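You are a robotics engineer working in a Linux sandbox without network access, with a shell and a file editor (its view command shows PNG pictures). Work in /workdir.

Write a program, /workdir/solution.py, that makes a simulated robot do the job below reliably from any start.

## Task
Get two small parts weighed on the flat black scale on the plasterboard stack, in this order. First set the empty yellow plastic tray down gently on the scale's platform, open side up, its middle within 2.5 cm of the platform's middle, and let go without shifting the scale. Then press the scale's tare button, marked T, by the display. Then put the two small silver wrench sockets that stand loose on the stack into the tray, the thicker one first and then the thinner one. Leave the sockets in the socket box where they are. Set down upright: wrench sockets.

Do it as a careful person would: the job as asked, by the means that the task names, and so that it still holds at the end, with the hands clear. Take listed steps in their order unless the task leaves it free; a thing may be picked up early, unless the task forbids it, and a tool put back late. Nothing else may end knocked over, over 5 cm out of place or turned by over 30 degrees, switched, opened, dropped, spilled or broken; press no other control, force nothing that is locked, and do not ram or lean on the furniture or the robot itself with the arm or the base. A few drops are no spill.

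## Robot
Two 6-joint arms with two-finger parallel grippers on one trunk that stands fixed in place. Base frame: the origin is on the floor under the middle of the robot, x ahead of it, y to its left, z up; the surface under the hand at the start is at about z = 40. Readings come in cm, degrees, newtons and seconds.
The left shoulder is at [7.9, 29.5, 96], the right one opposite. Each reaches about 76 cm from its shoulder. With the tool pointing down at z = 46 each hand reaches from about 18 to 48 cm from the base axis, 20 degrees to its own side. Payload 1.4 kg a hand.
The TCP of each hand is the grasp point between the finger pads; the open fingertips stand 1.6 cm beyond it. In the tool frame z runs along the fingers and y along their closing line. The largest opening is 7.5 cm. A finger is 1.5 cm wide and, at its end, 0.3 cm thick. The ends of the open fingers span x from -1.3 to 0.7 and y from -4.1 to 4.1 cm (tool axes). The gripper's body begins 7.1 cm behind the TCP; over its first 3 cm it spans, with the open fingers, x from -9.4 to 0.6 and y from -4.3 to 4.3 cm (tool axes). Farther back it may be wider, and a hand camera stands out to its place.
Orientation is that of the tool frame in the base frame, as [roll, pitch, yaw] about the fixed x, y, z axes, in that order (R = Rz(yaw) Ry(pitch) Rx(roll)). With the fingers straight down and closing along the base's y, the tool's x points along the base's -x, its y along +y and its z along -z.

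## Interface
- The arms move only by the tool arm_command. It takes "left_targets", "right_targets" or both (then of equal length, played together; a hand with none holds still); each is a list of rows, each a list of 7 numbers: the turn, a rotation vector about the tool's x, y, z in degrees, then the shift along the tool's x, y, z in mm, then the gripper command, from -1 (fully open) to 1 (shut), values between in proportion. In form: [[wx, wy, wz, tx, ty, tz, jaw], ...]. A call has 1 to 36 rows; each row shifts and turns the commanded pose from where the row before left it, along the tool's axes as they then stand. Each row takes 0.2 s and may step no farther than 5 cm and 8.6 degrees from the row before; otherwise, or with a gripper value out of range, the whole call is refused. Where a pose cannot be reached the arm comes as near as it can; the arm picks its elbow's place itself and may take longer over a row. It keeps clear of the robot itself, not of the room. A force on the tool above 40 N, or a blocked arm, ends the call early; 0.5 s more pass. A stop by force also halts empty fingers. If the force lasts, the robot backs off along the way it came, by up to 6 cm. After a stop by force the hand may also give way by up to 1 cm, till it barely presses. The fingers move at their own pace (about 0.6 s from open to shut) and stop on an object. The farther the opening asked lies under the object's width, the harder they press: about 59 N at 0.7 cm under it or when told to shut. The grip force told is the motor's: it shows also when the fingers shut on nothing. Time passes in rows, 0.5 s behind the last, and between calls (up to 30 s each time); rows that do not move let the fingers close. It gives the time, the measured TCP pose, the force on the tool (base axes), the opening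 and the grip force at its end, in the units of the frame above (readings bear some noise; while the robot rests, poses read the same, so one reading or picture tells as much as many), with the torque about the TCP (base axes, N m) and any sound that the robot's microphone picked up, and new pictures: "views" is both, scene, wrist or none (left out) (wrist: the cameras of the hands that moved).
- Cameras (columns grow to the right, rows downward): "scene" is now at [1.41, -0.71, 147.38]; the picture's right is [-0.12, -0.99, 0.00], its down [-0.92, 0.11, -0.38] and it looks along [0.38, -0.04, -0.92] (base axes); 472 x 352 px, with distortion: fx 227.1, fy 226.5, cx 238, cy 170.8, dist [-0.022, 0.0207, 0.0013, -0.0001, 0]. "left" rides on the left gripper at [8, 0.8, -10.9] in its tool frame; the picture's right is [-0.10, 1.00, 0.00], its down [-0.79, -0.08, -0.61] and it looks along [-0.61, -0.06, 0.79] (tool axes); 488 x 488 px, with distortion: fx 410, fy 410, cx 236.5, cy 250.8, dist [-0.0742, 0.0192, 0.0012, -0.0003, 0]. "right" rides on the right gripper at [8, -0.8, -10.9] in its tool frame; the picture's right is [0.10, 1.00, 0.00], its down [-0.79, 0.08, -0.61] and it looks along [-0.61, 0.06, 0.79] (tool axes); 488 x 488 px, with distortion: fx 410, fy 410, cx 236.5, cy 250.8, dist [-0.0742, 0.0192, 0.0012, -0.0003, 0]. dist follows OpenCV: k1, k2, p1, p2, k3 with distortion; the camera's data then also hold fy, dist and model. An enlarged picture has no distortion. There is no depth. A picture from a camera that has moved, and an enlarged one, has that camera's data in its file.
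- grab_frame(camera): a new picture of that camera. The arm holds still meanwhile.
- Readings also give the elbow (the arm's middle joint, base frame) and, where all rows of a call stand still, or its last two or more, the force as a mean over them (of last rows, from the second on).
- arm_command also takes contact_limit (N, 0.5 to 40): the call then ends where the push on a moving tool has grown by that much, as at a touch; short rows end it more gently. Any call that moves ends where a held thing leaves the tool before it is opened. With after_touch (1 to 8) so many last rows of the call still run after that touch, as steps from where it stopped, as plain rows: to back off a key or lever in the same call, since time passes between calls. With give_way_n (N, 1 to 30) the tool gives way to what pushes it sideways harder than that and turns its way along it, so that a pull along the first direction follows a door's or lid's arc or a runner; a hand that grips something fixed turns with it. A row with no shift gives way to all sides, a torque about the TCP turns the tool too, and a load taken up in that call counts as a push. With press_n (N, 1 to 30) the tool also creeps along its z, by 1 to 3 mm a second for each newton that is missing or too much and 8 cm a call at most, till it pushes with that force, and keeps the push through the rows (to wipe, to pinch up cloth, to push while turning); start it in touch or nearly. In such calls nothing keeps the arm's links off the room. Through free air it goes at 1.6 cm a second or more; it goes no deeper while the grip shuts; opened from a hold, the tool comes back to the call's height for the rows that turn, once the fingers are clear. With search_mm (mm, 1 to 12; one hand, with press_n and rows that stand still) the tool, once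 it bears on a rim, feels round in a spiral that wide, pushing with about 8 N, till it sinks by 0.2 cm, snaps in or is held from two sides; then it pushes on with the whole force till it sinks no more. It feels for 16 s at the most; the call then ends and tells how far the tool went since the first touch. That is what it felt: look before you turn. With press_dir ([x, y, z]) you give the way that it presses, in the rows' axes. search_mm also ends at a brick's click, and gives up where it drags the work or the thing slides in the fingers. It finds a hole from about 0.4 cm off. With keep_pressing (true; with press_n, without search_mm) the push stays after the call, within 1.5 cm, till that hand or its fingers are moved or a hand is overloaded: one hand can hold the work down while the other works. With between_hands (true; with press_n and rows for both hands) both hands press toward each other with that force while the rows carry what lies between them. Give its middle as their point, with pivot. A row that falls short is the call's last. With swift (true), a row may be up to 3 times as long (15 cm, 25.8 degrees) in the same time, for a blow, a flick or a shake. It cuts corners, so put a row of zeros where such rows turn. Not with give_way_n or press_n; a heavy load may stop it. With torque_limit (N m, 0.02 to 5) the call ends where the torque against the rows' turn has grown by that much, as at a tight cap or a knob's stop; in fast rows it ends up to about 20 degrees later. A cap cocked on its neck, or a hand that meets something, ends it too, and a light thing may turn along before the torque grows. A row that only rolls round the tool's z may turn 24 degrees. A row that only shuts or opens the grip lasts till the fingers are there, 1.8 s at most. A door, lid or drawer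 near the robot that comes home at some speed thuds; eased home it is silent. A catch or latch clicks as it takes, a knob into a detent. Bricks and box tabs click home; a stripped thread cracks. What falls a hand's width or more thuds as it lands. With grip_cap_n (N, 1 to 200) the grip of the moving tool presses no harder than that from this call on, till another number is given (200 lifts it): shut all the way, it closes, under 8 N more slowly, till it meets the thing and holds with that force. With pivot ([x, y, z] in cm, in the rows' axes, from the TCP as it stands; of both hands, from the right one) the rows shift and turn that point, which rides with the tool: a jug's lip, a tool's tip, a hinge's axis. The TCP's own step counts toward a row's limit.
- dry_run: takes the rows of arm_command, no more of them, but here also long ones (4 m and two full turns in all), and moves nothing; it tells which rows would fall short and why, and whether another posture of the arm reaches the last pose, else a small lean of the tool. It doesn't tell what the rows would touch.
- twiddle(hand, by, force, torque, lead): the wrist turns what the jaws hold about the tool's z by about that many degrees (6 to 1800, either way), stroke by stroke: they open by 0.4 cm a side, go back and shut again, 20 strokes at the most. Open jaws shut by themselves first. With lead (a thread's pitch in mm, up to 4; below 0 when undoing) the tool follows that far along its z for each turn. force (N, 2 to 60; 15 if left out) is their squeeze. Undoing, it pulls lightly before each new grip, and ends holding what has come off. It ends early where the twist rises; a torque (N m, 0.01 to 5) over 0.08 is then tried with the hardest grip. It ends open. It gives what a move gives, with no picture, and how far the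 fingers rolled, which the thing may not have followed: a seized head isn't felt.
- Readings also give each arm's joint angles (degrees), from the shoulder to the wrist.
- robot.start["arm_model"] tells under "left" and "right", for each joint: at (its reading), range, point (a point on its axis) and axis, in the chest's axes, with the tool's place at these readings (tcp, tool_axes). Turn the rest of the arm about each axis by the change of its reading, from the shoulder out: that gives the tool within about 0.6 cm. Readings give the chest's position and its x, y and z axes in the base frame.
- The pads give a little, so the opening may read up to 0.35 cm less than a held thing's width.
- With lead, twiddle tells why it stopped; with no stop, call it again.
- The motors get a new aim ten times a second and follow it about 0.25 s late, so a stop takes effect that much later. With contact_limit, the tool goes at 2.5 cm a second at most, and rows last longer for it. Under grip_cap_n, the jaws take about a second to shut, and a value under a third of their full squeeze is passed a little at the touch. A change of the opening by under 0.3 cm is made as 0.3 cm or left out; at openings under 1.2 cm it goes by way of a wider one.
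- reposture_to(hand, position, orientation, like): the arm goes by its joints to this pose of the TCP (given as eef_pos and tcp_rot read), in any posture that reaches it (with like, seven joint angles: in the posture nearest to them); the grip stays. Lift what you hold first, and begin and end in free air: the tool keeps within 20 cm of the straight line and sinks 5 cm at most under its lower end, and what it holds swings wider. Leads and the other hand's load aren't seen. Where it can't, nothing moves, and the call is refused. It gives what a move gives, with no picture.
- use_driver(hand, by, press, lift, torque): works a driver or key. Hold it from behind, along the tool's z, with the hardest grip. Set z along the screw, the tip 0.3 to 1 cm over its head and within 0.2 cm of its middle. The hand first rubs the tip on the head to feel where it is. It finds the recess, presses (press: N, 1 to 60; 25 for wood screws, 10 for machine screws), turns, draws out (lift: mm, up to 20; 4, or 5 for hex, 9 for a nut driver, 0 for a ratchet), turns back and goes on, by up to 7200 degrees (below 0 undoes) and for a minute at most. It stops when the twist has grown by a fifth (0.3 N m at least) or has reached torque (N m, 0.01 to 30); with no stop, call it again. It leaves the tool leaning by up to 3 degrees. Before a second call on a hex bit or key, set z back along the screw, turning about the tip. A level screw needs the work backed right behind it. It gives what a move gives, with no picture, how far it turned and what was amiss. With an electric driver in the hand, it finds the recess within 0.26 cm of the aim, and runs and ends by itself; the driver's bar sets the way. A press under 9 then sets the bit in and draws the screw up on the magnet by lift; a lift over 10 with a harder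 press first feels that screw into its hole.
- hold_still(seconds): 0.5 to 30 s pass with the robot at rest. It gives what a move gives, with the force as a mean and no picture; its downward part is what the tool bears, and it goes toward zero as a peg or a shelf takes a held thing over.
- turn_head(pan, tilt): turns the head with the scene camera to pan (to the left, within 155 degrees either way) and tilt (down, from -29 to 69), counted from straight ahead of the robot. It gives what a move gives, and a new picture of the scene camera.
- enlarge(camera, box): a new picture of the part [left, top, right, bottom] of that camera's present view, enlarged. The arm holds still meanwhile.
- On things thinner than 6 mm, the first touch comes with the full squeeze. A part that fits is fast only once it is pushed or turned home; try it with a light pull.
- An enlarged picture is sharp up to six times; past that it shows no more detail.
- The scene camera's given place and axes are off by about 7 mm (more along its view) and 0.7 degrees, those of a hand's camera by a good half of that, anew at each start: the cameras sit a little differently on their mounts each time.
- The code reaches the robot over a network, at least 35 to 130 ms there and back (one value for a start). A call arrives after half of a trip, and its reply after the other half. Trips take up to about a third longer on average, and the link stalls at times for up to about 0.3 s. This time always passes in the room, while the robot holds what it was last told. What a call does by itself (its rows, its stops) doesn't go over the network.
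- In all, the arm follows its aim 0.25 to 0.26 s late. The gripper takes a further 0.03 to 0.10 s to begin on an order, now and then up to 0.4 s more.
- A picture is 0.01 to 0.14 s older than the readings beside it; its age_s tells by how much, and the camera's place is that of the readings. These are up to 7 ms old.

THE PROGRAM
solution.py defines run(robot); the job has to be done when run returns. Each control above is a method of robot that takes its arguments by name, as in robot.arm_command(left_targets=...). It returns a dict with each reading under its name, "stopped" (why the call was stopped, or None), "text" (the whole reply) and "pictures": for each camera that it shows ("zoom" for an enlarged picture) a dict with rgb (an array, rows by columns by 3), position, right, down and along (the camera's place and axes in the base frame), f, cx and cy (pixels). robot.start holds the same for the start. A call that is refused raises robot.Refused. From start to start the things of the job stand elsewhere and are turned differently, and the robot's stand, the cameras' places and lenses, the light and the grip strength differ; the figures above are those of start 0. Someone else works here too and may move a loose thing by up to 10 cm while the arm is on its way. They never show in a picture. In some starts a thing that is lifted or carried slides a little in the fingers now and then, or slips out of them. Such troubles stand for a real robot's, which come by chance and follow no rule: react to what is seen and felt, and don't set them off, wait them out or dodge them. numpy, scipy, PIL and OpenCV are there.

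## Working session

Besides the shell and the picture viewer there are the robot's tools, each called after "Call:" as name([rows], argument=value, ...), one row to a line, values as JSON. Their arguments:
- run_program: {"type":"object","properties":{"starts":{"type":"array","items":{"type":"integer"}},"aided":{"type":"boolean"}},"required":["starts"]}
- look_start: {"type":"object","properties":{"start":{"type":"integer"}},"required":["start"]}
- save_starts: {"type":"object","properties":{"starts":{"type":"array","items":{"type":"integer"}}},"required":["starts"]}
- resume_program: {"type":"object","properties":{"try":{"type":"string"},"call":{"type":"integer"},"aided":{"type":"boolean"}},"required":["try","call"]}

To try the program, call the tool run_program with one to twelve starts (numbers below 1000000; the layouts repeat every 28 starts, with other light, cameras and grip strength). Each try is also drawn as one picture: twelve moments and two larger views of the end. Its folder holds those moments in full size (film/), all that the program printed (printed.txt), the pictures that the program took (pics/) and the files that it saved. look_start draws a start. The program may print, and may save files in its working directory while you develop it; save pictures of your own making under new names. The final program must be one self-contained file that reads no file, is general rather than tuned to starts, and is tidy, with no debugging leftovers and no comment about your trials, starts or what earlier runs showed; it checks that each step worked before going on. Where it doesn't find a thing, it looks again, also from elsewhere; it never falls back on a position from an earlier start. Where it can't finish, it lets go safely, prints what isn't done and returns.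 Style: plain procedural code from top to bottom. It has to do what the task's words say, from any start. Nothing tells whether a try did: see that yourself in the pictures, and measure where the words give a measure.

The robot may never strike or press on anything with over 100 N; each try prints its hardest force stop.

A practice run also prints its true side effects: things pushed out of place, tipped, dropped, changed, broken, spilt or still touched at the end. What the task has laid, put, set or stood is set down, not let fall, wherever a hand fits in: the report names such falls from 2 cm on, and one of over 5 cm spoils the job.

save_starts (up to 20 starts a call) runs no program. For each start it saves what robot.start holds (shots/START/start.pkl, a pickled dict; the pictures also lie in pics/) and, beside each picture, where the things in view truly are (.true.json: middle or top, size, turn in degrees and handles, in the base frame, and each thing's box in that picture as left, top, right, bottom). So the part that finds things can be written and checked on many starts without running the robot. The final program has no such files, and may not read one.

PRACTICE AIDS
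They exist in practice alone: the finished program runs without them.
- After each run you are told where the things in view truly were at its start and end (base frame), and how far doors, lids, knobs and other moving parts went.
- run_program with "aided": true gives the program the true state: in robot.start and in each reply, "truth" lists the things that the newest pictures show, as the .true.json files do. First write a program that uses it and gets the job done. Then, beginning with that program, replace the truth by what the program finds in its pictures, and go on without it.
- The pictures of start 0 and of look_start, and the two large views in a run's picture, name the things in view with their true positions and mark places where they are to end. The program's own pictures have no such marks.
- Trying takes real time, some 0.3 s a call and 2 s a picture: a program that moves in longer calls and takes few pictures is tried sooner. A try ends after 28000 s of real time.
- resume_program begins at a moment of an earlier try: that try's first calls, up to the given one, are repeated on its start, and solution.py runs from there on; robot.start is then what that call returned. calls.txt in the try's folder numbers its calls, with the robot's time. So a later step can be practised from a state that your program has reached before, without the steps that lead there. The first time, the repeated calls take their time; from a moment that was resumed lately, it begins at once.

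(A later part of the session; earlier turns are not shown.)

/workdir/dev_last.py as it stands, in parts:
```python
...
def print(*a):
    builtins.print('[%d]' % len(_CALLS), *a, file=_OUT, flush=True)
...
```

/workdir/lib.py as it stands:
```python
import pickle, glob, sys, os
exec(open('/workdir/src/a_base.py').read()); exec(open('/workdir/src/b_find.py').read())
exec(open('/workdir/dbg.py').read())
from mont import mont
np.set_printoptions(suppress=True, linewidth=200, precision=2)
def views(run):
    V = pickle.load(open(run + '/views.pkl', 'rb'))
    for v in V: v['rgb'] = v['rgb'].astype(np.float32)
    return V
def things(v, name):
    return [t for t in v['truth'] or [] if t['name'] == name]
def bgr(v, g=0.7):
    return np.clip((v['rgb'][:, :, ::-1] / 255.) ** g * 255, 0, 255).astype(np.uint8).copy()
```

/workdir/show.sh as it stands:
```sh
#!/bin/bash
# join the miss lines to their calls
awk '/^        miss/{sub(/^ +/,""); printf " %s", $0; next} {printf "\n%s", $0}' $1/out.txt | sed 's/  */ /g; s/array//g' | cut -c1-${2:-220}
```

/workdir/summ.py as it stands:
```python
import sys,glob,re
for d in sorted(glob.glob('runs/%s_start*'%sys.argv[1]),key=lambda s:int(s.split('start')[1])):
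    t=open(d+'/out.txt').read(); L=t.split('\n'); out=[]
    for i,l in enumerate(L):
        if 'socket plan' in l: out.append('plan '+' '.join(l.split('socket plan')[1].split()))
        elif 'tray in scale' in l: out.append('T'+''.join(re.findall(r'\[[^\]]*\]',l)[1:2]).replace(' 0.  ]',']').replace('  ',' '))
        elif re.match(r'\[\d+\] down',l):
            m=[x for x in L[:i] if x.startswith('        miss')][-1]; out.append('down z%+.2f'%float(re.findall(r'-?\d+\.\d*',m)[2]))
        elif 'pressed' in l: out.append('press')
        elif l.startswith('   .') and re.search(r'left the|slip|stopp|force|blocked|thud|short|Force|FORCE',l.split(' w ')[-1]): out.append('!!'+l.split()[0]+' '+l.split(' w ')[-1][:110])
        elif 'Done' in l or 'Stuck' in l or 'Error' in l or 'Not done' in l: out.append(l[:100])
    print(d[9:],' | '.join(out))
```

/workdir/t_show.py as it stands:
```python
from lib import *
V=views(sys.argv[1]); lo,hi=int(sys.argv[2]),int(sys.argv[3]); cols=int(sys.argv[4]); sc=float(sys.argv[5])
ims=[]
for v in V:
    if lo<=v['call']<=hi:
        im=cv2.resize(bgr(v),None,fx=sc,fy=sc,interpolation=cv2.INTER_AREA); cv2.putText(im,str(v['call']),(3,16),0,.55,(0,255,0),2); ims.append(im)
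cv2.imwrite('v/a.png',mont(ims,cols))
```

Call:
run_program(starts=[15,25,21,26,27,40,41,42,43,44,45,46], aided=true)

```text
start 15: the program ran to its end; ended at 129 s after 114 calls; force stops 0; side effects: none; picture: runs/018_start15/film.png
truly, at the start (base frame, cm): tees tray middle [55.7, -30.9, 42.2], turned -178.0 degrees; mixing scale pan top [49.0, -1.8, 41.8], turned -178.0 degrees; mixing scale tare button middle [43.3, 8.4, 41.9], slid to -0.0 (shut 0.0, open 0.2); wrench socket middle [53.4, 14.2, 41.3], turned -164.0 degrees; tees tray top [55.7, -30.9, 40.3], turned -178.0 degrees; wrench socket middle [41.9, 16.6, 41.3], turned 154.0 degrees; mixing scale middle [49.0, 0.0, 40.9], turned -178.0 degrees; grey wire offcut middle [52.9, 32.7, 40.7]; twin and earth drum middle [44.2, 44.0, 45.5], turned -150.0 degrees
truly, at the end (base frame, cm): tees tray middle [49.0, -3.6, 44.0], turned -179.0 degrees; mixing scale pan top [49.0, -1.8, 41.8], turned -178.0 degrees; mixing scale tare button middle [43.3, 8.4, 41.9], slid to -0.0 (shut 0.0, open 0.2); wrench socket middle [46.0, 1.7, 43.5], turned -147.0 degrees; tees tray top [49.0, -3.6, 42.1], turned -179.0 degrees; wrench socket middle [45.0, -2.4, 43.5], turned 138.0 degrees; twin and earth drum middle [44.2, 44.0, 45.5], turned -150.0 degrees; battery pack middle [53.4, -62.9, 43.8], turned -176.0 degrees; grey wire offcut middle [52.9, 32.7, 40.7]
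truly, parts that move: mixing scale tare button slides from 0 (shut) to 2 (open) mm: -0 at the start, -0 to 2 on the way, -0 at the end; black tool case lid turns from 0 (shut) to 105 (open) degrees: -0 at the start, -0 to -0 on the way, -0 at the end; black tool case handle turns from 0 (shut) to 90 (open) degrees: -0 at the start, -0 to -0 on the way, -0 at the end

start 25: the program ran to its end; ended at 147 s after 125 calls; force stops 0; side effects: none; picture: runs/018_start25/film.png
truly, at the start (base frame, cm): tees tray middle [55.6, -28.2, 42.2], turned -178.0 degrees; mixing scale pan top [49.0, 3.2, 41.8], turned -178.0 degrees; mixing scale tare button middle [43.3, 13.4, 41.9], slid to -0.0 (shut 0.0, open 0.2); wrench socket middle [52.4, 19.1, 41.3], turned -105.0 degrees; tees tray top [55.6, -28.2, 40.3], turned -178.0 degrees; wrench socket middle [41.3, 20.1, 41.3], turned 122.0 degrees; mixing scale middle [49.0, 5.0, 40.9], turned -178.0 degrees; battery pack middle [53.4, -57.9, 43.8], turned -176.0 degrees; grey wire offcut middle [52.9, 37.7, 40.7]; twin and earth drum middle [44.2, 49.0, 45.5], turned -150.0 degrees
truly, at the end (base frame, cm): tees tray middle [48.7, 1.5, 44.0], turned -178.0 degrees; mixing scale pan top [49.0, 3.2, 41.8], turned -178.0 degrees; mixing scale tare button middle [43.3, 13.4, 41.9], slid to -0.0 (shut 0.0, open 0.2); wrench socket middle [45.0, 7.0, 43.5], turned -106.0 degrees; tees tray top [48.7, 1.5, 42.1], turned -178.0 degrees; wrench socket middle [44.5, 2.2, 43.5], turned 120.0 degrees; twin and earth drum middle [44.2, 49.0, 45.5], turned -150.0 degrees; battery pack middle [53.4, -57.9, 43.8], turned -176.0 degrees; grey wire offcut middle [52.9, 37.7, 40.7]
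truly, parts that move: mixing scale tare button slides from 0 (shut) to 2 (open) mm: -0 at the start, -0 to 2 on the way, -0 at the end; angle grinder switch slides from 0 (shut) to 12 (open) mm: 0 at the start, 0 to 0 on the way, 0 at the end; bare grinder spindle turns from 0 (shut) to 360 (open) degrees: -0 at the start, -0 to -0 on the way, -0 at the end; black tool case lid turns from 0 (shut) to 105 (open) degrees: -0 at the start, -0 to -0 on the way, -0 at the end; black tool case handle turns from 0 (shut) to 90 (open) degrees: -0 at the start, -0 to -0 on the way, -0 at the end

start 21: the program ran to its end; ended at 129 s after 112 calls; force stops 0; side effects: none; picture: runs/018_start21/film.png
truly, at the start (base frame, cm): tees tray middle [52.4, -19.0, 42.2], turned -178.0 degrees; mixing scale pan top [49.0, 8.2, 41.8], turned -178.0 degrees; mixing scale tare button middle [43.3, 18.4, 41.9], slid to -0.0 (shut 0.0, open 0.2); wrench socket middle [39.5, 25.3, 41.3], turned -125.0 degrees; tees tray top [52.4, -19.0, 40.3], turned -178.0 degrees; wrench socket middle [36.7, 37.1, 41.3], turned 8.0 degrees; battery pack middle [53.4, -52.9, 43.8], turned -176.0 degrees; mixing scale middle [49.0, 10.0, 40.9], turned -178.0 degrees; grey wire offcut middle [52.9, 42.7, 40.7]; twin and earth drum middle [44.2, 54.0, 45.5], turned -150.0 degrees; angle grinder middle [69.3, -51.3, 46.0], turned -176.0 degrees
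truly, at the end (base frame, cm): tees tray middle [48.9, 7.1, 44.0], turned -178.0 degrees; mixing scale pan top [49.0, 8.2, 41.8], turned -178.0 degrees; mixing scale tare button middle [43.3, 18.4, 41.9], slid to -0.0 (shut 0.0, open 0.2); wrench socket middle [44.4, 12.3, 43.5], turned -127.0 degrees; tees tray top [48.9, 7.1, 42.1], turned -178.0 degrees; wrench socket middle [44.6, 8.0, 43.5], turned 8.0 degrees; twin and earth drum middle [44.2, 54.0, 45.5], turned -150.0 degrees; battery pack middle [53.4, -52.9, 43.8], turned -176.0 degrees; grey wire offcut middle [52.9, 42.7, 40.7]
truly, parts that move: mixing scale tare button slides from 0 (shut) to 2 (open) mm: -0 at the start, -0 to 2 on the way, -0 at the end; angle grinder switch slides from 0 (shut) to 12 (open) mm: 0 at the start, 0 to 0 on the way, 0 at the end; bare grinder spindle turns from 0 (shut) to 360 (open) degrees: -0 at the start, -0 to -0 on the way, -0 at the end; black tool case lid turns from 0 (shut) to 105 (open) degrees: -0 at the start, -0 to -0 on the way, -0 at the end; black tool case handle turns from 0 (shut) to 90 (open) degrees: -0 at the start, -0 to -0 on the way, -0 at the end

start 26: the program ran to its end; ended at 126 s after 112 calls; force stops 0; side effects: none; picture: runs/018_start26/film.png
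truly, at the start (base frame, cm): tees tray middle [47.3, -30.5, 42.2], turned -178.0 degrees; mixing scale pan top [49.0, 3.2, 41.8], turned -178.0 degrees; mixing scale tare button middle [43.3, 13.4, 41.9], slid to -0.0 (shut 0.0, open 0.2); wrench socket middle [54.2, 21.4, 41.3], turned -159.0 degrees; tees tray top [47.3, -30.5, 40.3], turned -178.0 degrees; wrench socket middle [36.1, 27.0, 41.3], turned 46.0 degrees; mixing scale middle [49.0, 5.0, 40.9], turned -178.0 degrees; grey wire offcut middle [52.9, 37.7, 40.7]; twin and earth drum middle [44.2, 49.0, 45.5], turned -150.0 degrees
truly, at the end (base frame, cm): tees tray middle [48.7, 1.7, 44.0], turned -178.0 degrees; mixing scale pan top [49.0, 3.2, 41.8], turned -178.0 degrees; mixing scale tare button middle [43.3, 13.4, 41.9], slid to -0.0 (shut 0.0, open 0.2); wrench socket middle [44.7, 7.1, 43.5], turned -161.0 degrees; tees tray top [48.7, 1.7, 42.1], turned -178.0 degrees; wrench socket middle [44.7, 2.5, 43.5], turned 45.0 degrees; twin and earth drum middle [44.2, 49.0, 45.5], turned -150.0 degrees; grey wire offcut middle [52.9, 37.7, 40.7]; battery pack middle [53.4, -57.9, 43.8], turned -176.0 degrees
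truly, parts that move: mixing scale tare button slides from 0 (shut) to 2 (open) mm: -0 at the start, -0 to 2 on the way, -0 at the end; bare grinder spindle turns from 0 (shut) to 360 (open) degrees: -0 at the start, -0 to -0 on the way, -0 at the end; black tool case lid turns from 0 (shut) to 105 (open) degrees: -0 at the start, -0 to -0 on the way, -0 at the end; black tool case handle turns from 0 (shut) to 90 (open) degrees: -0 at the start, -0 to -0 on the way, -0 at the end

start 27: the program ran to its end; ended at 132 s after 114 calls; force stops 0; side effects: none; picture: runs/018_start27/film.png
truly, at the start (base frame, cm): tees tray middle [57.0, -23.6, 42.2], turned -178.0 degrees; mixing scale pan top [49.1, 3.2, 41.8], turned -178.0 degrees; mixing scale tare button middle [43.3, 13.4, 41.9], slid to -0.0 (shut 0.0, open 0.2); wrench socket middle [45.4, 20.1, 41.3], turned 128.0 degrees; tees tray top [57.0, -23.6, 40.3], turned -178.0 degrees; wrench socket middle [35.8, 19.4, 41.3], turned -142.0 degrees; mixing scale middle [49.0, 5.0, 40.9], turned -178.0 degrees; battery pack middle [53.4, -57.9, 43.8], turned -176.0 degrees; grey wire offcut middle [52.9, 37.7, 40.7]; twin and earth drum middle [44.2, 49.0, 45.5], turned -150.0 degrees; angle grinder middle [69.3, -56.3, 46.0], turned -176.0 degrees
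truly, at the end (base frame, cm): tees tray middle [49.0, 2.0, 44.0], turned -179.0 degrees; mixing scale pan top [49.1, 3.2, 41.8], turned -178.0 degrees; mixing scale tare button middle [43.3, 13.4, 41.9], slid to -0.0 (shut 0.0, open 0.2); wrench socket middle [44.7, 7.4, 43.5], turned 132.0 degrees; tees tray top [49.0, 2.0, 42.1], turned -179.0 degrees; wrench socket middle [45.0, 2.8, 43.5], turned -144.0 degrees; twin and earth drum middle [44.2, 49.0, 45.5], turned -150.0 degrees; battery pack middle [53.4, -57.9, 43.8], turned -176.0 degrees; grey wire offcut middle [52.9, 37.7, 40.7]
truly, parts that move: mixing scale tare button slides from 0 (shut) to 2 (open) mm: -0 at the start, -0 to 2 on the way, -0 at the end; bare grinder spindle turns from 0 (shut) to 360 (open) degrees: -0 at the start, -0 to -0 on the way, -0 at the end; black tool case lid turns from 0 (shut) to 105 (open) degrees: -0 at the start, -0 to -0 on the way, -0 at the end

start 40: the program ran to its end; ended at 121 s after 116 calls; force stops 0; side effects: none; picture: runs/018_start40/film.png
truly, at the start (base frame, cm): tees tray middle [44.0, -18.8, 42.2], turned -178.0 degrees; mixing scale pan top [44.0, 3.2, 41.8], turned -178.0 degrees; mixing scale tare button middle [38.3, 13.4, 41.9], slid to -0.0 (shut 0.0, open 0.2); wrench socket middle [37.6, 19.9, 41.3], turned 57.0 degrees; tees tray top [44.0, -18.8, 40.3], turned -178.0 degrees; wrench socket middle [29.4, 26.2, 41.3], turned 83.0 degrees; mixing scale middle [44.0, 5.0, 40.9], turned -178.0 degrees; grey wire offcut middle [47.9, 37.7, 40.7]; twin and earth drum middle [39.2, 49.0, 45.5], turned -150.0 degrees
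truly, at the end (base frame, cm): tees tray middle [44.1, 2.0, 44.0], turned -178.0 degrees; mixing scale pan top [44.0, 3.2, 41.8], turned -178.0 degrees; mixing scale tare button middle [38.3, 13.4, 41.9], slid to -0.0 (shut 0.0, open 0.2); wrench socket middle [39.7, 7.4, 43.5], turned 58.0 degrees; tees tray top [44.1, 2.0, 42.1], turned -178.0 degrees; wrench socket middle [40.6, 2.7, 43.5], turned 76.0 degrees; twin and earth drum middle [39.2, 49.0, 45.5], turned -150.0 degrees; battery pack middle [48.4, -57.9, 43.8], turned -176.0 degrees; grey wire offcut middle [47.9, 37.7, 40.7]
truly, parts that move: mixing scale tare button slides from 0 (shut) to 2 (open) mm: -0 at the start, -0 to 2 on the way, -0 at the end; black tool case lid turns from 0 (shut) to 105 (open) degrees: -0 at the start, -0 to -0 on the way, -0 at the end; black tool case handle turns from 0 (shut) to 90 (open) degrees: -0 at the start, -0 to -0 on the way, -0 at the end

start 41: the program ran to its end; ended at 138 s after 121 calls; force stops 0; side effects: none; picture: runs/018_start41/film.png
truly, at the start (base frame, cm): tees tray middle [53.2, -30.0, 42.2], turned -178.0 degrees; mixing scale pan top [49.1, 3.2, 41.8], turned -178.0 degrees; mixing scale tare button middle [43.3, 13.4, 41.9], slid to -0.0 (shut 0.0, open 0.2); wrench socket middle [47.0, 19.0, 41.3], turned 180.0 degrees; tees tray top [53.2, -30.0, 40.3], turned -178.0 degrees; wrench socket middle [33.4, 31.2, 41.3], turned -128.0 degrees; mixing scale middle [49.0, 5.0, 40.9], turned -178.0 degrees; battery pack middle [53.4, -57.9, 43.8], turned -176.0 degrees; grey wire offcut middle [52.9, 37.7, 40.7]; twin and earth drum middle [44.2, 49.0, 45.5], turned -150.0 degrees; angle grinder middle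 [69.3, -56.3, 46.0], turned -176.0 degrees; angle grinder switch middle [71.7, -56.6, 46.8], slid to 0.0 (shut 0.0, open 1.2)
truly, at the end (base frame, cm): tees tray middle [49.0, 1.9, 44.0], turned -179.0 degrees; mixing scale pan top [49.1, 3.2, 41.8], turned -178.0 degrees; mixing scale tare button middle [43.3, 13.4, 41.9], slid to -0.0 (shut 0.0, open 0.2); wrench socket middle [44.5, 7.5, 43.5], turned 180.0 degrees; tees tray top [49.0, 1.9, 42.1], turned -179.0 degrees; wrench socket middle [46.0, 2.9, 43.5], turned -162.0 degrees; twin and earth drum middle [44.2, 49.0, 45.5], turned -150.0 degrees; battery pack middle [53.4, -57.9, 43.8], turned -176.0 degrees; grey wire offcut middle [52.9, 37.7, 40.7]
truly, parts that move: mixing scale tare button slides from 0 (shut) to 2 (open) mm: -0 at the start, -0 to 2 on the way, -0 at the end; angle grinder switch slides from 0 (shut) to 12 (open) mm: 0 at the start, 0 to 0 on the way, 0 at the end; bare grinder spindle turns from 0 (shut) to 360 (open) degrees: -0 at the start, -0 to -0 on the way, -0 at the end; black tool case lid turns from 0 (shut) to 105 (open) degrees: -0 at the start, -0 to -0 on the way, -0 at the end; black tool case handle turns from 0 (shut) to 90 (open) degrees: -0 at the start, -0 to -0 on the way, -0 at the end

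start 42: the program ran to its end; ended at 128 s after 112 calls; force stops 0; side effects: none; picture: runs/018_start42/film.png
truly, at the start (base frame, cm): tees tray middle [53.9, -30.3, 42.2], turned -178.0 degrees; mixing scale pan top [49.0, 3.2, 41.8], turned -178.0 degrees; mixing scale tare button middle [43.3, 13.4, 41.9], slid to -0.0 (shut 0.0, open 0.2); wrench socket middle [47.0, 19.0, 41.3], turned -180.0 degrees; tees tray top [53.9, -30.3, 40.3], turned -178.0 degrees; wrench socket middle [32.2, 32.1, 41.3], turned -21.0 degrees; mixing scale middle [49.0, 5.0, 40.9], turned -178.0 degrees; battery pack middle [53.4, -57.9, 43.8], turned -176.0 degrees; grey wire offcut middle [52.9, 37.7, 40.7]; angle grinder middle [69.3, -56.3, 46.0], turned -176.0 degrees; twin and earth drum middle [44.2, 49.0, 45.5], turned -150.0 degrees
truly, at the end (base frame, cm): tees tray middle [49.3, 2.1, 44.0], turned -179.0 degrees; mixing scale pan top [49.0, 3.2, 41.8], turned -178.0 degrees; mixing scale tare button middle [43.3, 13.4, 41.9], slid to -0.0 (shut 0.0, open 0.2); wrench socket middle [45.0, 7.4, 43.5], turned 180.0 degrees; tees tray top [49.3, 2.1, 42.1], turned -179.0 degrees; wrench socket middle [46.1, 2.8, 43.5], turned -48.0 degrees; twin and earth drum middle [44.2, 49.0, 45.5], turned -150.0 degrees; battery pack middle [53.4, -57.9, 43.8], turned -176.0 degrees; grey wire offcut middle [52.9, 37.7, 40.7]
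truly, parts that move: mixing scale tare button slides from 0 (shut) to 2 (open) mm: -0 at the start, -0 to 2 on the way, -0 at the end; angle grinder switch slides from 0 (shut) to 12 (open) mm: 0 at the start, 0 to 0 on the way, 0 at the end; black tool case lid turns from 0 (shut) to 105 (open) degrees: -0 at the start, -0 to -0 on the way, -0 at the end; black tool case handle turns from 0 (shut) to 90 (open) degrees: -0 at the start, -0 to -0 on the way, -0 at the end

start 43: the program ran to its end; ended at 122 s after 114 calls; force stops 0; side effects: none; picture: runs/018_start43/film.png
truly, at the start (base frame, cm): tees tray middle [55.7, -30.9, 42.2], turned -178.0 degrees; mixing scale pan top [49.0, -1.8, 41.8], turned -178.0 degrees; mixing scale tare button middle [43.3, 8.4, 41.9], slid to -0.0 (shut 0.0, open 0.2); wrench socket middle [53.4, 14.2, 41.3], turned -164.0 degrees; tees tray top [55.7, -30.9, 40.3], turned -178.0 degrees; wrench socket middle [41.9, 16.6, 41.3], turned 154.0 degrees; mixing scale middle [49.0, 0.0, 40.9], turned -178.0 degrees; grey wire offcut middle [52.9, 32.7, 40.7]; twin and earth drum middle [44.2, 44.0, 45.5], turned -150.0 degrees; battery pack middle [53.4, -62.9, 43.8], turned -176.0 degrees
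truly, at the end (base frame, cm): tees tray middle [49.1, -3.6, 44.0], turned -178.0 degrees; mixing scale pan top [49.0, -1.8, 41.8], turned -178.0 degrees; mixing scale tare button middle [43.3, 8.4, 41.9], slid to -0.0 (shut 0.0, open 0.2); wrench socket middle [45.3, 1.4, 43.5], turned -165.0 degrees; tees tray top [49.1, -3.6, 42.1], turned -178.0 degrees; wrench socket middle [49.9, 1.5, 43.5], turned 138.0 degrees; twin and earth drum middle [44.2, 44.0, 45.5], turned -150.0 degrees; grey wire offcut middle [52.9, 32.7, 40.7]; battery pack middle [53.4, -62.9, 43.8], turned -176.0 degrees
truly, parts that move: mixing scale tare button slides from 0 (shut) to 2 (open) mm: -0 at the start, -0 to 2 on the way, -0 at the end; bare grinder spindle turns from 0 (shut) to 360 (open) degrees: -0 at the start, -0 to -0 on the way, -0 at the end; angle grinder switch slides from 0 (shut) to 12 (open) mm: 0 at the start, 0 to 0 on the way, 0 at the end; black tool case lid turns from 0 (shut) to 105 (open) degrees: -0 at the start, -0 to -0 on the way, -0 at the end; black tool case handle turns from 0 (shut) to 90 (open) degrees: -0 at the start, -0 to -0 on the way, -0 at the end

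start 44: the program ran to its end; ended at 121 s after 112 calls; force stops 0; side effects: none; picture: runs/018_start44/film.png
truly, at the start (base frame, cm): tees tray middle [56.3, -18.1, 42.2], turned -178.0 degrees; mixing scale pan top [49.0, 3.2, 41.8], turned -178.0 degrees; mixing scale tare button middle [43.3, 13.4, 41.9], slid to -0.0 (shut 0.0, open 0.2); wrench socket middle [35.9, 16.3, 41.3], turned -110.0 degrees; tees tray top [56.3, -18.1, 40.3], turned -178.0 degrees; wrench socket middle [33.7, 30.9, 41.3], turned 87.0 degrees; mixing scale middle [49.0, 5.0, 40.9], turned -178.0 degrees; battery pack middle [53.4, -57.9, 43.8], turned -176.0 degrees; grey wire offcut middle [52.9, 37.7, 40.7]; twin and earth drum middle [44.2, 49.0, 45.5], turned -150.0 degrees; angle grinder middle [69.3, -56.3, 46.0], turned -176.0 degrees; angle grinder switch middle [71.8, -56.6, 46.8], slid to 0.0 (shut 0.0, open 1.2)
truly, at the end (base frame, cm): tees tray middle [48.7, 1.8, 44.0], turned -178.0 degrees; mixing scale pan top [49.0, 3.2, 41.8], turned -178.0 degrees; mixing scale tare button middle [43.3, 13.4, 41.9], slid to -0.0 (shut 0.0, open 0.2); wrench socket middle [44.1, 7.1, 43.5], turned -110.0 degrees; tees tray top [48.7, 1.8, 42.1], turned -178.0 degrees; wrench socket middle [44.5, 2.8, 43.5], turned 85.0 degrees; twin and earth drum middle [44.2, 49.0, 45.5], turned -150.0 degrees; battery pack middle [53.4, -57.9, 43.8], turned -176.0 degrees; grey wire offcut middle [52.9, 37.7, 40.7]
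truly, parts that move: mixing scale tare button slides from 0 (shut) to 2 (open) mm: -0 at the start, -0 to 2 on the way, -0 at the end; angle grinder switch slides from 0 (shut) to 12 (open) mm: 0 at the start, 0 to 0 on the way, 0 at the end; bare grinder spindle turns from 0 (shut) to 360 (open) degrees: -0 at the start, -0 to -0 on the way, -0 at the end; black tool case lid turns from 0 (shut) to 105 (open) degrees: -0 at the start, -0 to -0 on the way, -0 at the end

start 45: the program ran to its end; ended at 132 s after 121 calls; force stops 0; side effects: none; picture: runs/018_start45/film.png
truly, at the start (base frame, cm): tees tray middle [47.8, -31.1, 42.2], turned -178.0 degrees; mixing scale pan top [44.1, 3.2, 41.8], turned -178.0 degrees; mixing scale tare button middle [38.3, 13.4, 41.9], slid to -0.0 (shut 0.0, open 0.2); wrench socket middle [45.4, 20.4, 41.3], turned -132.0 degrees; tees tray top [47.8, -31.1, 40.3], turned -178.0 degrees; wrench socket middle [29.0, 25.5, 41.3], turned 48.0 degrees; mixing scale middle [44.0, 5.0, 40.9], turned -178.0 degrees; battery pack middle [48.4, -57.9, 43.8], turned -176.0 degrees; grey wire offcut middle [47.9, 37.7, 40.7]; angle grinder switch middle [66.7, -56.6, 46.8], slid to 0.0 (shut 0.0, open 1.2); angle grinder middle [64.3, -56.3, 46.0], turned -176.0 degrees; twin and earth drum middle [39.2, 49.0, 45.5], turned -150.0 degrees
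truly, at the end (base frame, cm): tees tray middle [44.1, 2.0, 44.0], turned -178.0 degrees; mixing scale pan top [44.1, 3.2, 41.8], turned -178.0 degrees; mixing scale tare button middle [38.3, 13.4, 41.9], slid to -0.0 (shut 0.0, open 0.2); wrench socket middle [39.9, 7.2, 43.5], turned -130.0 degrees; tees tray top [44.1, 2.0, 42.1], turned -178.0 degrees; wrench socket middle [40.1, 2.4, 43.5], turned 48.0 degrees; twin and earth drum middle [39.2, 49.0, 45.5], turned -150.0 degrees; battery pack middle [48.4, -57.9, 43.8], turned -176.0 degrees; grey wire offcut middle [47.9, 37.7, 40.7]
truly, parts that move: mixing scale tare button slides from 0 (shut) to 2 (open) mm: -0 at the start, -0 to 2 on the way, -0 at the end; angle grinder switch slides from 0 (shut) to 12 (open) mm: 0 at the start, 0 to 0 on the way, 0 at the end; bare grinder spindle turns from 0 (shut) to 360 (open) degrees: -0 at the start, -0 to -0 on the way, -0 at the end; black tool case lid turns from 0 (shut) to 105 (open) degrees: -0 at the start, -0 to -0 on the way, -0 at the end; black tool case handle turns from 0 (shut) to 90 (open) degrees: -0 at the start, -0 to -0 on the way, -0 at the end

start 46: the program ran to its end; ended at 109 s after 85 calls; force stops 0; side effects: none; picture: runs/018_start46/film.png
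truly, at the start (base frame, cm): tees tray middle [54.1, -19.8, 42.2], turned -178.0 degrees; mixing scale pan top [54.1, 3.2, 41.8], turned -178.0 degrees; mixing scale tare button middle [48.3, 13.4, 41.9], slid to -0.0 (shut 0.0, open 0.2); wrench socket middle [47.8, 19.3, 41.3], turned -21.0 degrees; tees tray top [54.1, -19.8, 40.3], turned -178.0 degrees; wrench socket middle [39.4, 21.5, 41.3], turned -110.0 degrees; mixing scale middle [54.0, 5.0, 40.9], turned -178.0 degrees; battery pack middle [58.4, -57.9, 43.8], turned -176.0 degrees; grey wire offcut middle [57.9, 37.7, 40.7]; twin and earth drum middle [49.2, 49.0, 45.5], turned -150.0 degrees
truly, at the end (base frame, cm): tees tray middle [53.8, 1.7, 44.0], turned -178.0 degrees; mixing scale pan top [54.1, 3.2, 41.8], turned -178.0 degrees; mixing scale tare button middle [48.3, 13.4, 41.9], slid to -0.0 (shut 0.0, open 0.2); wrench socket middle [47.8, 19.3, 41.3], turned -21.0 degrees; tees tray top [53.8, 1.7, 42.1], turned -178.0 degrees; wrench socket middle [39.4, 21.5, 41.3], turned -110.0 degrees; twin and earth drum middle [49.2, 49.0, 45.5], turned -150.0 degrees; battery pack middle [58.4, -57.9, 43.8], turned -176.0 degrees; grey wire offcut middle [57.9, 37.7, 40.7]
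truly, parts that move: mixing scale tare button slides from 0 (shut) to 2 (open) mm: -0 at the start, -0 to -0 on the way, -0 at the end; angle grinder switch slides from 0 (shut) to 12 (open) mm: 0 at the start, 0 to 0 on the way, 0 at the end; bare grinder spindle turns from 0 (shut) to 360 (open) degrees: -0 at the start, -0 to -0 on the way, -0 at the end; black tool case lid turns from 0 (shut) to 105 (open) degrees: -0 at the start, -0 to -0 on the way, -0 at the end
Traceback (most recent call last):
  File "solution.py", line 1038, in run
    _run(_Proxy(robot))
    ~~~~^^^^^^^^^^^^^^^
  File "solution.py", line 960, in run
    tare(bot)
    ~~~~^^^^^
  File "solution.py", line 839, in tare
    give_up("the display does not show zero")
    ~~~~~~~^^^^^^^^^^^^^^^^^^^^^^^^^^^^^^^^^^
  File "solution.py", line 48, in give_up
    raise Stuck(reason)
<run_path>.Stuck: the display does not show zero
```

```bash
cd /workdir; python summ.py 018 | cut -c1-330; ./show.sh runs/018_start46 170 | sed -n 28,50p
```

```text
start15 down z-0.02 | T[-0.19 -1.42 ] | press | T[-0.17 -1.42 ] | plan 1.2 0.4 left 30 -15 [-3.5 5.5 0.4] 0 | down z+0.46 | plan 1.2 0.4 left 24 0 [-3.5 1. 0.4] -15 | down z-0.16 | [114] Done.
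start21 down z+0.29 | T[-0.08 -1.04 ] | press | T[-0.08 -1.05 ] | plan 1.2 0.4 left 18 0 [-4. 5.5 0.4] 0 | down z-0.02 | plan 1.2 0.4 left 18 0 [-4. 1. 0.4] 0 | down z+0.12 | [112] Done.
start25 T[ -0.38 -31.19 -1.8 ] | down z+0.13 | T[-0.33 -1.25 ] | press | T[-0.31 -1.26 ] | plan 1.2 0.4 left 24 0 [-4. 5.5 0.4] 0 | down z+0.42 | plan 1.2 0.4 left 18 0 [-4. 1. 0.4] 0 | down z+0.20 | [125] Done.
start26 down z+0.06 | T[-0.37 -1.34 ] | press | T[-0.35 -1.34 ] | plan 1.2 0.4 left 24 0 [-4. 5.5 0.4] 0 | down z+0.36 | plan 1.2 0.4 left 18 0 [-4. 1. 0.4] 0 | down z+0.18 | [112] Done.
start27 down z+0.16 | T[-0.17 -1.19 ] | press | T[-0.17 -1.19 ] | plan 1.2 0.4 left 18 0 [-4. 5.5 0.4] 0 | down z+0.03 | plan 1.2 0.4 left 24 0 [-4. 1. 0.4] 0 | down z+0.13 | [114] Done.
start40 down z+0.29 | T[-0.11 -0.98 -0. ] | press | T[-0.13 -0.99 -0. ] | plan 1.2 0.4 left 18 0 [-4. 5.5 0.4] 0 | down z+0.05 | plan 1.2 0.4 left 18 0 [-4. 1. 0.4] 0 | down z+0.29 | [116] Done.
start41 T[ -6.72 -32.65 -1.8 ] | down z+0.30 | T[-0.02 -1.14 ] | press | T[-0.02 -1.14 ] | plan 1.2 0.4 left 18 0 [-4. 5.5 0.4] 0 | down z+0.15 | plan 1.2 0.4 left 18 0 [-3. 1.5 0.4] -30 | down z+0.02 | [121] Done.
start42 down z+0.39 | T[-0.05 -1.11 ] | press | T[-0.04 -1.12 ] | plan 1.2 0.4 left 18 0 [-4. 5.5 0.4] 0 | down z-0.10 | plan 1.2 0.4 left 18 0 [-3. 1. 0.4] -30 | down z-0.02 | [112] Done.
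start43 down z-0.01 | T[-0.11 -1.58 ] | press | T[-0.08 -1.57 ] | plan 1.2 0.4 left 30 0 [-4. 5.5 0.4] 0 | down z+0.48 | plan 1.2 0.4 left 30 0 [0.5 5.5 0.4] -15 | down z+0.05 | [114] Done.
start44 down z+0.04 | T[-0.39 -1.26 ] | press | T[-0.39 -1.25 ] | plan 1.2 0.4 left 18 0 [-4. 5.5 0.4] 0 | down z-0.02 | plan 1.2 0.4 left 18 0 [-4. 1. 0.4] 0 | down z+0.03 | [112] Done.
start45 T[ -4.26 -35.79 -1.8 ] | down z+0.11 | T[-0.07 -1.19 ] | press | T[-0.07 -1.19 ] | plan 1.2 0.4 left 18 0 [-4. 5.5 0.4] 0 | down z+0.01 | plan 1.2 0.4 left 18 0 [-4. 1. 0.4] 0 | down z+0.11 | [121] Done.
start46 down z+0.04 | T[-0.48 -1.43 ] | T[-0.49 -1.42 ] | T[-0.5 -1.41 ] | T[-0.49 -1.41 ] | T[-0.48 -1.42 ] | T[-0.49 -1.42 ] |     raise Stuck(reason) | <run_path>.Stuck: the display does not show zero
[34] down ['TRUE', ([53.8, 1.7, 44.2], -178.0, [41.8, 46.5])]
 .35 34.6 r 2 [52.87, -8.27, 44.76] F [-2.0, -1.7, 3.0] w 0.7 0.0 
 .36 35.8 r 2 [52.88, -8.27, 44.77] F [-3.4, -2.1, 3.0] w 2.19 0.0 
 .37 37.7 r 7 [53.19, -7.99, 50.63] F [5.0, 3.1, -8.3] w 2.19 0.0 miss [0.3 0.28 0.36] [-0.7 -1.3 0.4]
 .38 39.1 r 4 [50.27, -7.86, 56.88] F [2.9, 2.3, -4.9] w 2.19 0.1 miss [0.07 0.22 0.2 ] [-0.5 -0.5 0.4]
 .39 42.9 r 16 [29.69, -45.0, 71.5] F [-1.0, 1.2, -2.4] w 2.19 0.1 miss [-0.15 0.2 -0.22] [-0.7 -0.7 0.4]
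[40] tray in scale [-0.48 -1.43 0. ] 0.9 ['TRUE', ([53.8, 1.7, 44.0], -178.0, [41.8, 46.3])]
[40] button plan 2.0 21 left
 .41 46.7 l 16 [46.95, 14.73, 57.18] F [1.4, 1.0, 0.8] w 0.0 41.3 miss [-0.16 -0.12 0.18] [ 0.3 -0.1 0.4]
 .42 48.3 l 5 [48.12, 14.18, 52.57] F [-2.6, 1.1, 3.1] w 0.0 41.7 miss [-0.08 -0.06 -0.06] [ 0.1 -0. 0.2]
[43] on tray ('err', [-2.97, -0.29, 1.31], [2.1, -0.8, -1.1])
[43] button 0.71 ('err', [-1.77, 0.02, 0.77], [2.1, -0.8, -1.1]) off [1.13 0.38 8.68]
 .44 50.3 l 6 [46.94, 13.72, 46.85] F [-2.7, 1.7, 4.8] w 0.0 41.3 miss [-0.05 -0.09 -0.07] [-0.1 0. 0.1]
[45] on tray ('err', [-1.03, -0.36, -0.6], [1.8, -1.7, -1.2])
 .46 51.5 l 3 [47.03, 13.67, 49.77] F [2.7, -0.7, -3.8] w 0.0 41.4 miss [ 0.09 -0.05 -0.07] [ 0. -0.3 0.1]
 .47 52.9 l 4 [45.12, 14.59, 57.03] F [3.6, -2.2, -6.5] w 0.0 41.9 miss [-0.08 -0.08 -0.07] [-0.1 -0. -0.2]
 .48 56.1 l 13 [28.41, 44.96, 72.96] F [-3.5, -0.6, 0.2] w 0.0 41.5 miss [ 0.17 -0.03 0.17] [0. 0. 0.]
[49] tray in scale [-0.49 -1.42 0. ] 0.9 ['TRUE', ([53.8, 1.7, 44.0], -178.0, [41.8, 46.3])]
[49] display 1.0 4.75
[49] button plan 2.0 21 left
 .50 60.0 l 16 [47.4, 14.96, 57.1] F [-1.2, 1.9, 1.1] w 0.0 41.6 miss [0.29 0.11 0.1 ] [ 0.1 -0.1 0.2]
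 .51 61.6 l 5 [48.3, 14.14, 52.79] F [-2.7, 2.2, 2.9] w 0.0 41.8 miss [ 0.11 -0.1 0.16] [ 0.2 -0.4 -0. ]
[52] on tray ('err', [-3.23, -0.28, 1.62], [2.1, -0.4, -1.2])
```

```bash
cd /workdir && python t_show.py runs/018_start46 40 62 4 0.7
```

```text
(no output)
```

View /workdir/v/a.png

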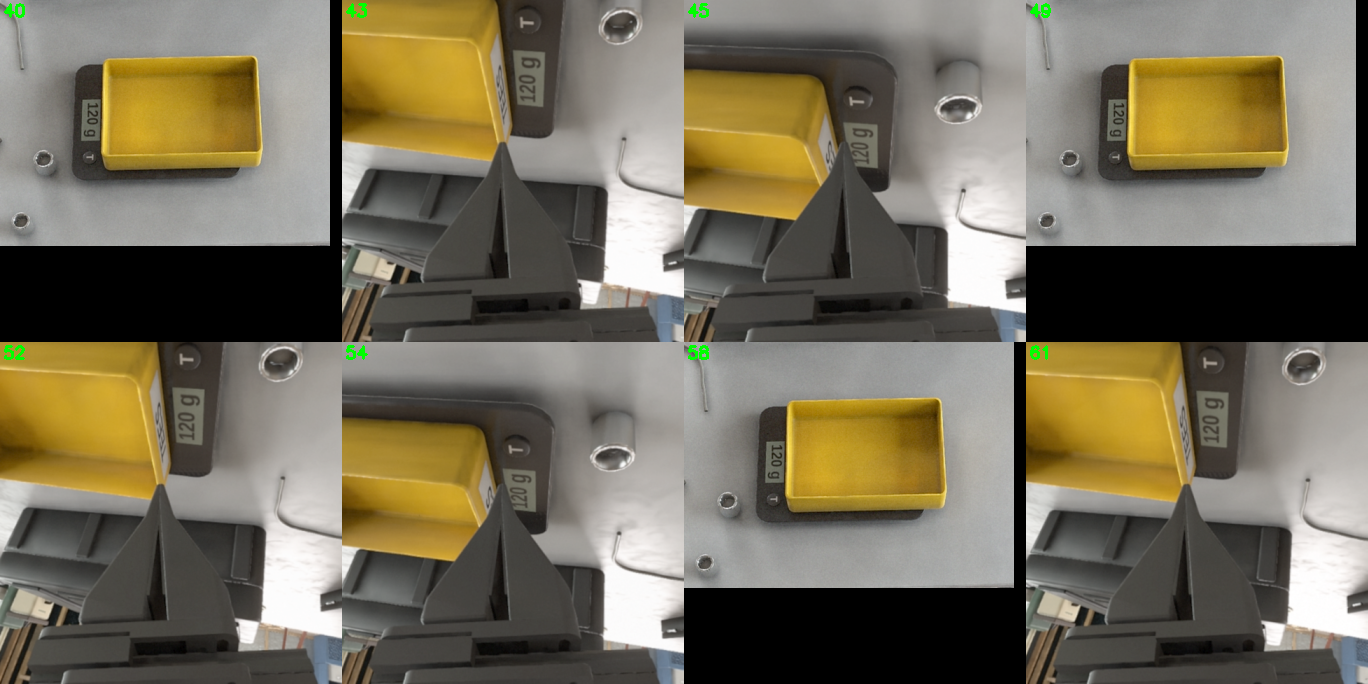

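```bash
cd /workdir && cat > t_slide.py <<'E'
import sys,glob,re,numpy as np
for d in sorted(sum([glob.glob('runs/%s_start*'%r) for r in sys.argv[1:]],[])):
    L=open(d+'/out.txt').read().split('\n'); out=[]; z=None
    for l in L:
        m=re.match(r'   \.\d+ \S+ [lr] \d+ .*?\[(-?[\d.]+), (-?[\d.]+), (-?[\d.]+)\] F',l)
        if m: z=float(m.group(3)); p=np.array([float(m.group(i)) for i in (1,2,3)])
        if re.match(r'\[\d+\] tray \[',l):
            t=eval(l[l.index("['TRUE'"):]); out.append('%.1f'%(t[1][2][1]-z) if len(t)>1 else '?')
        if 'socket plan' in l: out.append('|')
        if re.match(r'\[\d+\] held',l):
            t=eval(l[l.index("['TRUE'"):])[1:]
            t=min(t,key=lambda s:np.linalg.norm(np.array(s[1])-p)) if t else None
            out.append('%.1f(%.1f)'%(t[1][2]-z,t[2][1]-t[2][0]) if t and np.linalg.norm(np.array(t[1])-p)<5 else '?')
    print(d[5:],' '.join(out))
E
python t_slide.py 015 016 018; grep -ah "\] button [01]" runs/01[568]_*/out.txt | awk '{print $3}' | sort -n | head -12 | tr '\n' ' '
```

```text
015_start10 1.6 1.6 1.9 1.6 | -0.7(2.6) -0.7(2.7) -0.8(2.7)
015_start11 2.0 1.8 1.9 1.9 | -0.7(2.7) -0.8(2.7) -0.8(2.7) | -0.7(2.6) -1.0(2.7) -1.0(2.6)
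015_start12 1.8 1.5 1.4 1.7 | -1.1(2.6) -1.2(2.6) -1.4(2.7) | -1.2(2.7) -1.5(2.7) -1.5(2.6)
015_start14 2.8 3.0 2.8 2.7 | -0.7(2.7) -0.8(2.7) -0.7(2.7) | -0.3(2.6) -0.6(2.6) -0.7(2.7)
015_start5 1.8 1.6 1.6 1.7 | -0.7(2.7) -0.8(2.8) -0.7(2.7) | -0.7(2.7) -0.9(2.6) -0.9(2.7)
015_start7 2.2 2.1 2.1 2.0 | -0.8(2.7) -0.8(2.6) -0.9(2.8) | -0.9(2.6) -1.0(2.6) -1.0(2.6)
015_start8 1.9 1.7 1.8 1.9 | -1.1(2.7) -1.1(2.7) -1.2(2.7) | -1.1(2.7) -1.2(2.7) -1.3(2.6)
015_start9 1.5 1.3 1.2 1.3 | -0.8(2.7) -0.8(2.6) -0.8(2.7) | -1.0(2.7) -1.2(2.7) -1.1(2.7)
016_start15 
016_start16 2.0 2.0 2.4 2.4 2.2 | -1.1(2.6) -1.1(2.6) -1.0(2.6) | -1.1(2.6) -1.2(2.7) -1.2(2.6)
016_start17 1.7 1.8 1.7 1.8 1.7 | -1.2(2.7) -1.1(2.7) -1.2(2.7) | -1.0(2.6) -1.0(2.6) -1.0(2.7)
016_start19 1.5 1.6 1.5 1.7 1.8 | -0.5(2.6) -0.5(2.6) -0.5(2.7) | -0.5(2.6) -0.7(2.7) -0.8(2.7)
016_start20 2.0 1.8 1.7 1.7 1.8 | -0.7(2.6) -0.8(2.6) -0.8(2.7) | -1.1(2.6) -1.0(2.6) -1.0(2.6)
016_start21 1.6 1.1 1.0 1.2 1.5 | | -1.0(2.7) -1.0(2.7) -0.8(2.8) | | | | | | | |
016_start22 1.2 1.1 0.9 1.2 1.2 | -0.3(2.7) -0.5(2.7) -0.4(2.7) | 0.1(2.7) -0.0(2.6) 0.0(2.7)
016_start23 1.9 1.7 1.8 1.9 2.0 | -0.2(2.7) -0.3(2.7) -0.4(2.6) | -0.5(2.7) -0.7(2.7) -0.6(2.6)
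016_start24 1.9 2.2 1.9 1.8 1.9 | -0.1(2.6) -0.2(2.7) -0.2(2.7) | 0.2(2.6) -0.0(2.7) 0.4(2.7)
016_start25 
018_start15 2.0 1.8 1.9 1.8 1.8 | -1.5(2.7) -1.4(2.8) -1.5(2.7) | -1.4(2.6) -1.5(2.6) -2.4(2.7)
018_start21 1.8 1.6 1.4 1.4 1.5 | -0.8(2.6) -1.0(2.7) -1.0(2.6) | -1.0(2.7) -1.1(2.7) -1.1(2.7)
018_start25 2.2 2.3 2.5 2.3 2.3 | -0.5(2.6) -0.5(2.6) -0.5(2.7) | -1.0(2.6) -1.1(2.6) -1.1(2.7)
018_start26 1.2 1.2 1.1 1.3 1.6 | -1.4(2.6) -1.4(2.7) -1.3(2.7) | -1.2(2.7) -1.2(2.7) -1.2(2.6)
018_start27 1.7 1.7 1.6 1.6 1.6 | -0.2(2.6) -0.3(2.6) -0.3(2.8) | -0.2(2.6) -0.5(2.7) -0.5(2.6)
018_start40 1.8 1.7 1.5 1.8 1.9 | -1.0(2.6) -1.1(2.7) -1.2(2.7) | -1.3(2.6) -1.6(2.7) -1.6(2.6)
018_start41 0.8 0.9 0.9 0.9 1.3 | -0.5(2.7) -0.5(2.7) -0.5(2.7) | -0.9(2.6) -1.0(2.7) -1.0(2.7)
018_start42 2.2 2.1 2.4 2.0 2.1 | -0.5(2.6) -0.5(2.6) -0.6(2.7) | -0.5(2.7) -0.8(2.7) -0.8(2.7)
018_start43 1.8 1.6 1.8 1.7 1.7 | -1.5(2.7) -1.6(2.7) -1.5(2.6) | -1.5(2.7) -1.6(2.7) -1.5(2.7)
018_start44 2.1 1.9 2.4 2.4 2.4 | -1.2(2.6) -1.1(2.6) -1.1(2.7) | -1.2(2.7) -1.2(2.6) -1.3(2.6)
018_start45 1.9 1.9 1.9 1.7 1.8 | -1.1(2.7) -1.1(2.6) -1.2(2.7) | -0.9(2.6) -0.9(2.7) -0.9(2.7)
018_start46 1.8 1.6 1.7 1.8 1.8
0.15 0.66 0.71 0.71 0.71 0.71 0.85 0.88 0.89 0.91 0.92 0.92 
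```

```bash
cd /workdir && cat > t_held.py <<'E'
import sys,glob,re,numpy as np
np.set_printoptions(suppress=True,precision=2)
R=[]
for d in sorted(sum([glob.glob('runs/%s_start*'%r) for r in sys.argv[1:]],[])):
    L=[l for l in open(d+'/out.txt').read().split('\n') if re.match(r'\[\d+\] (held|now|socket plan|tray in scale)',l)]
    row=None
    for l in L:
        if 'tray in scale' in l: continue
        if 'socket plan' in l:
            if row: R.append(row)
            row=[d[5:],l.split()[6]]
        elif 'held' in l:
            g=np.array([float(x) for x in re.findall(r'\[([^\[\]]*)\]',l[:l.index("['TRUE'")])[-1].split()])
            t=eval(l[l.index("['TRUE'"):])[1:]; t=min(t,key=lambda s:np.linalg.norm(np.array(s[1])-g)) if t else None
            tz=t[1][2]-1.3 if t else np.nan
            row.append('g%+.1f'%(g[2]-tz))
        else:
            g=np.array([float(x) for x in re.findall(r'\[([^\[\]]*)\]',l)[-1].split()]); row.append('n%+.1f'%(g[2]-tz))
    if row: R.append(row)
for r in R: print(*r)
E
python t_held.py 018
```

```text
018_start15 30 g+0.2 g+0.1 n+0.2 g+0.2 n+0.4
018_start15 24 g+0.1 g+0.3 n+0.0 g+0.9 n+0.9
018_start21 18 g+0.0 g+0.2 n+0.1 g+0.1 n+0.0
018_start21 18 g+0.1 g+0.2 n+0.0 g+0.0 n+0.1
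018_start25 24 g+0.0 g+0.0 n+0.3 g+0.4 n+0.3
018_start25 18 g+0.0 g+0.1 n+0.1 g+0.1 n+0.2
018_start26 24 g+0.3 g+0.2 n+0.2 g+0.1 n+0.3
018_start26 18 g+0.0 g+0.1 n+0.2 g+0.2 n+0.2
018_start27 18 g+0.1 g+0.1 n+0.1 g+0.1 n+0.0
018_start27 24 g+0.0 g+0.4 n+0.2 g+0.2 n+0.1
018_start40 18 g+0.1 g+0.2 n+0.1 g+0.1 n-0.0
018_start40 18 g+0.0 g+0.2 n+0.2 g+0.2 n+0.2
018_start41 18 g+0.0 g+0.1 n+0.2 g+0.2 n+0.2
018_start41 18 g+0.0 g+0.2 n+0.1 g+0.0 n-0.0
018_start42 18 g+0.1 g+0.1 n+0.1 g+0.1 n-0.1
018_start42 18 g-0.0 g+0.2 n-0.0 g-0.0 n-0.0
018_start43 30 g+0.1 g+0.2 n-0.1 g-0.1 n+0.4
018_start43 30 g+0.1 g+0.1 n-0.0 g-0.1 n+0.0
018_start44 18 g+0.1 g+0.0 n+0.0 g-0.0 n-0.1
018_start44 18 g+0.0 g+0.1 n+0.0 g+0.1 n+0.1
018_start45 18 g+0.1 g+0.1 n+0.2 g+0.2 n+0.0
018_start45 18 g+0.0 g+0.0 n+0.0 g-0.0 n+0.1
```

```bash
cd /workdir && grep -ah "hole" runs/01[568]_*/out.txt | grep -v "40\. *\]" | awk '{print $(NF-1), $NF}' | sort -n | tr '\n' ';'; echo; echo loose; grep -ah "hole" runs/01[58]_*/out.txt runs/016_start{16,17,19,20,22,23,24}/out.txt | grep  "40\. *\]" | awk '{print $(NF-1), $NF}' | sort -n | uniq | tr '\n' ';'; echo; grep -ah "socket support" runs/018_*/out.txt | head -0; python - <<'E'
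import glob,re
for k in range(4):
    S=[]
    for d in glob.glob('/workdir/runs/018_start*'):
        for part in open(d+'/out.txt').read().split('socket plan')[1:]:
            part=part.split('at socket')[0]
            s=re.findall(r'socket support ([\d.]+) ([\d.]+)',part); sh=re.findall(r'\] socket \[([^\]]*)\]',part)
            if k<len(sh): S.append((float(s[k][0]),float(s[k][1]),max(abs(float(x)) for x in sh[k].split()[:2]),abs(float(sh[k].split()[2]))))
    import numpy as np
    S=np.array(S); print(k,len(S),len(S) and (S.min(0)[:2],S.max(0)[2:]))
E
```

```text
1.49 0.77;1.5 0.73;1.5 0.77;1.5 0.8;1.52 0.73;1.52 0.76;1.52 0.78;1.53 0.74;1.53 0.78;1.54 0.6;1.55 0.76;1.55 0.76;1.56 0.74;1.57 0.75;1.58 0.76;1.58 0.77;1.59 0.76;1.6 0.74;1.6 0.77;1.6 0.78;1.61 0.76;1.61 0.77;1.63 0.75;1.64 0.78;1.65 0.73;1.66 0.76;1.67 0.72;1.69 0.75;1.7 0.76;1.72 0.75;1.73 0.75;1.73 0.78;1.74 0.72;1.74 0.74;1.74 0.74;1.75 0.75;1.75 0.76;1.75 0.77;1.75 0.77;1.75 0.78;1.75 0.78;1.75 0.79;1.76 0.76;1.76 0.78;1.76 0.78;1.76 0.78;1.77 0.7;1.77 0.7;1.77 0.75;1.77 0.75;1.77 0.75;1.77 0.76;1.77 0.76;1.77 0.77;1.77 0.78;1.77 0.78;1.77 0.78;1.77 0.79;1.78 0.72;1.78 0.76;1.78 0.78;1.79 0.75;1.79 0.76;1.8 0.75;1.8 0.77;1.8 0.77;1.8 0.79;1.81 0.75;1.81 0.77;1.81 0.77;1.81 0.77;1.81 0.77;1.83 0.74;1.83 0.75;1.83 0.79;1.84 0.78;1.86 0.73;
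loose
1.5 0.76;1.5 0.78;1.52 0.77;1.52 0.78;1.53 0.73;1.53 0.76;1.53 0.8;1.54 0.76;1.54 0.78;1.55 0.77;1.55 0.78;1.56 0.76;1.56 0.77;1.56 0.78;1.56 0.8;1.57 0.77;1.57 0.78;1.58 0.76;1.58 0.77;1.58 0.79;1.59 0.77;1.59 0.78;1.59 0.79;1.6 0.79;1.61 0.78;1.61 0.79;1.61 0.8;1.61 0.81;1.62 0.77;1.62 0.78;1.63 0.75;1.64 0.76;1.65 0.77;1.66 0.77;1.7 0.75;1.72 0.71;1.72 0.72;1.74 0.72;1.74 0.74;1.74 0.76;1.74 0.77;1.74 0.78;1.74 0.79;1.75 0.72;1.75 0.78;1.76 0.74;1.76 0.76;1.76 0.78;1.77 0.74;1.77 0.77;1.78 0.76;1.78 0.77;1.78 0.8;1.79 0.75;1.79 0.76;1.8 0.72;1.8 0.74;1.8 0.76;1.81 0.72;1.81 0.76;1.82 0.75;1.82 0.76;1.82 0.77;1.82 0.78;1.83 0.75;1.84 0.77;1.86 0.77;1.87 0.76;
0 22 (array([0.77, 0.74]), array([2.07, 0.87]))
1 22 (array([0.68, 0.74]), array([0.37, 0.44]))
2 22 (array([0.47, 0.72]), array([0.32, 0.08]))
3 4 (array([0.59, 0.8 ]), array([0.19, 0.06]))
```

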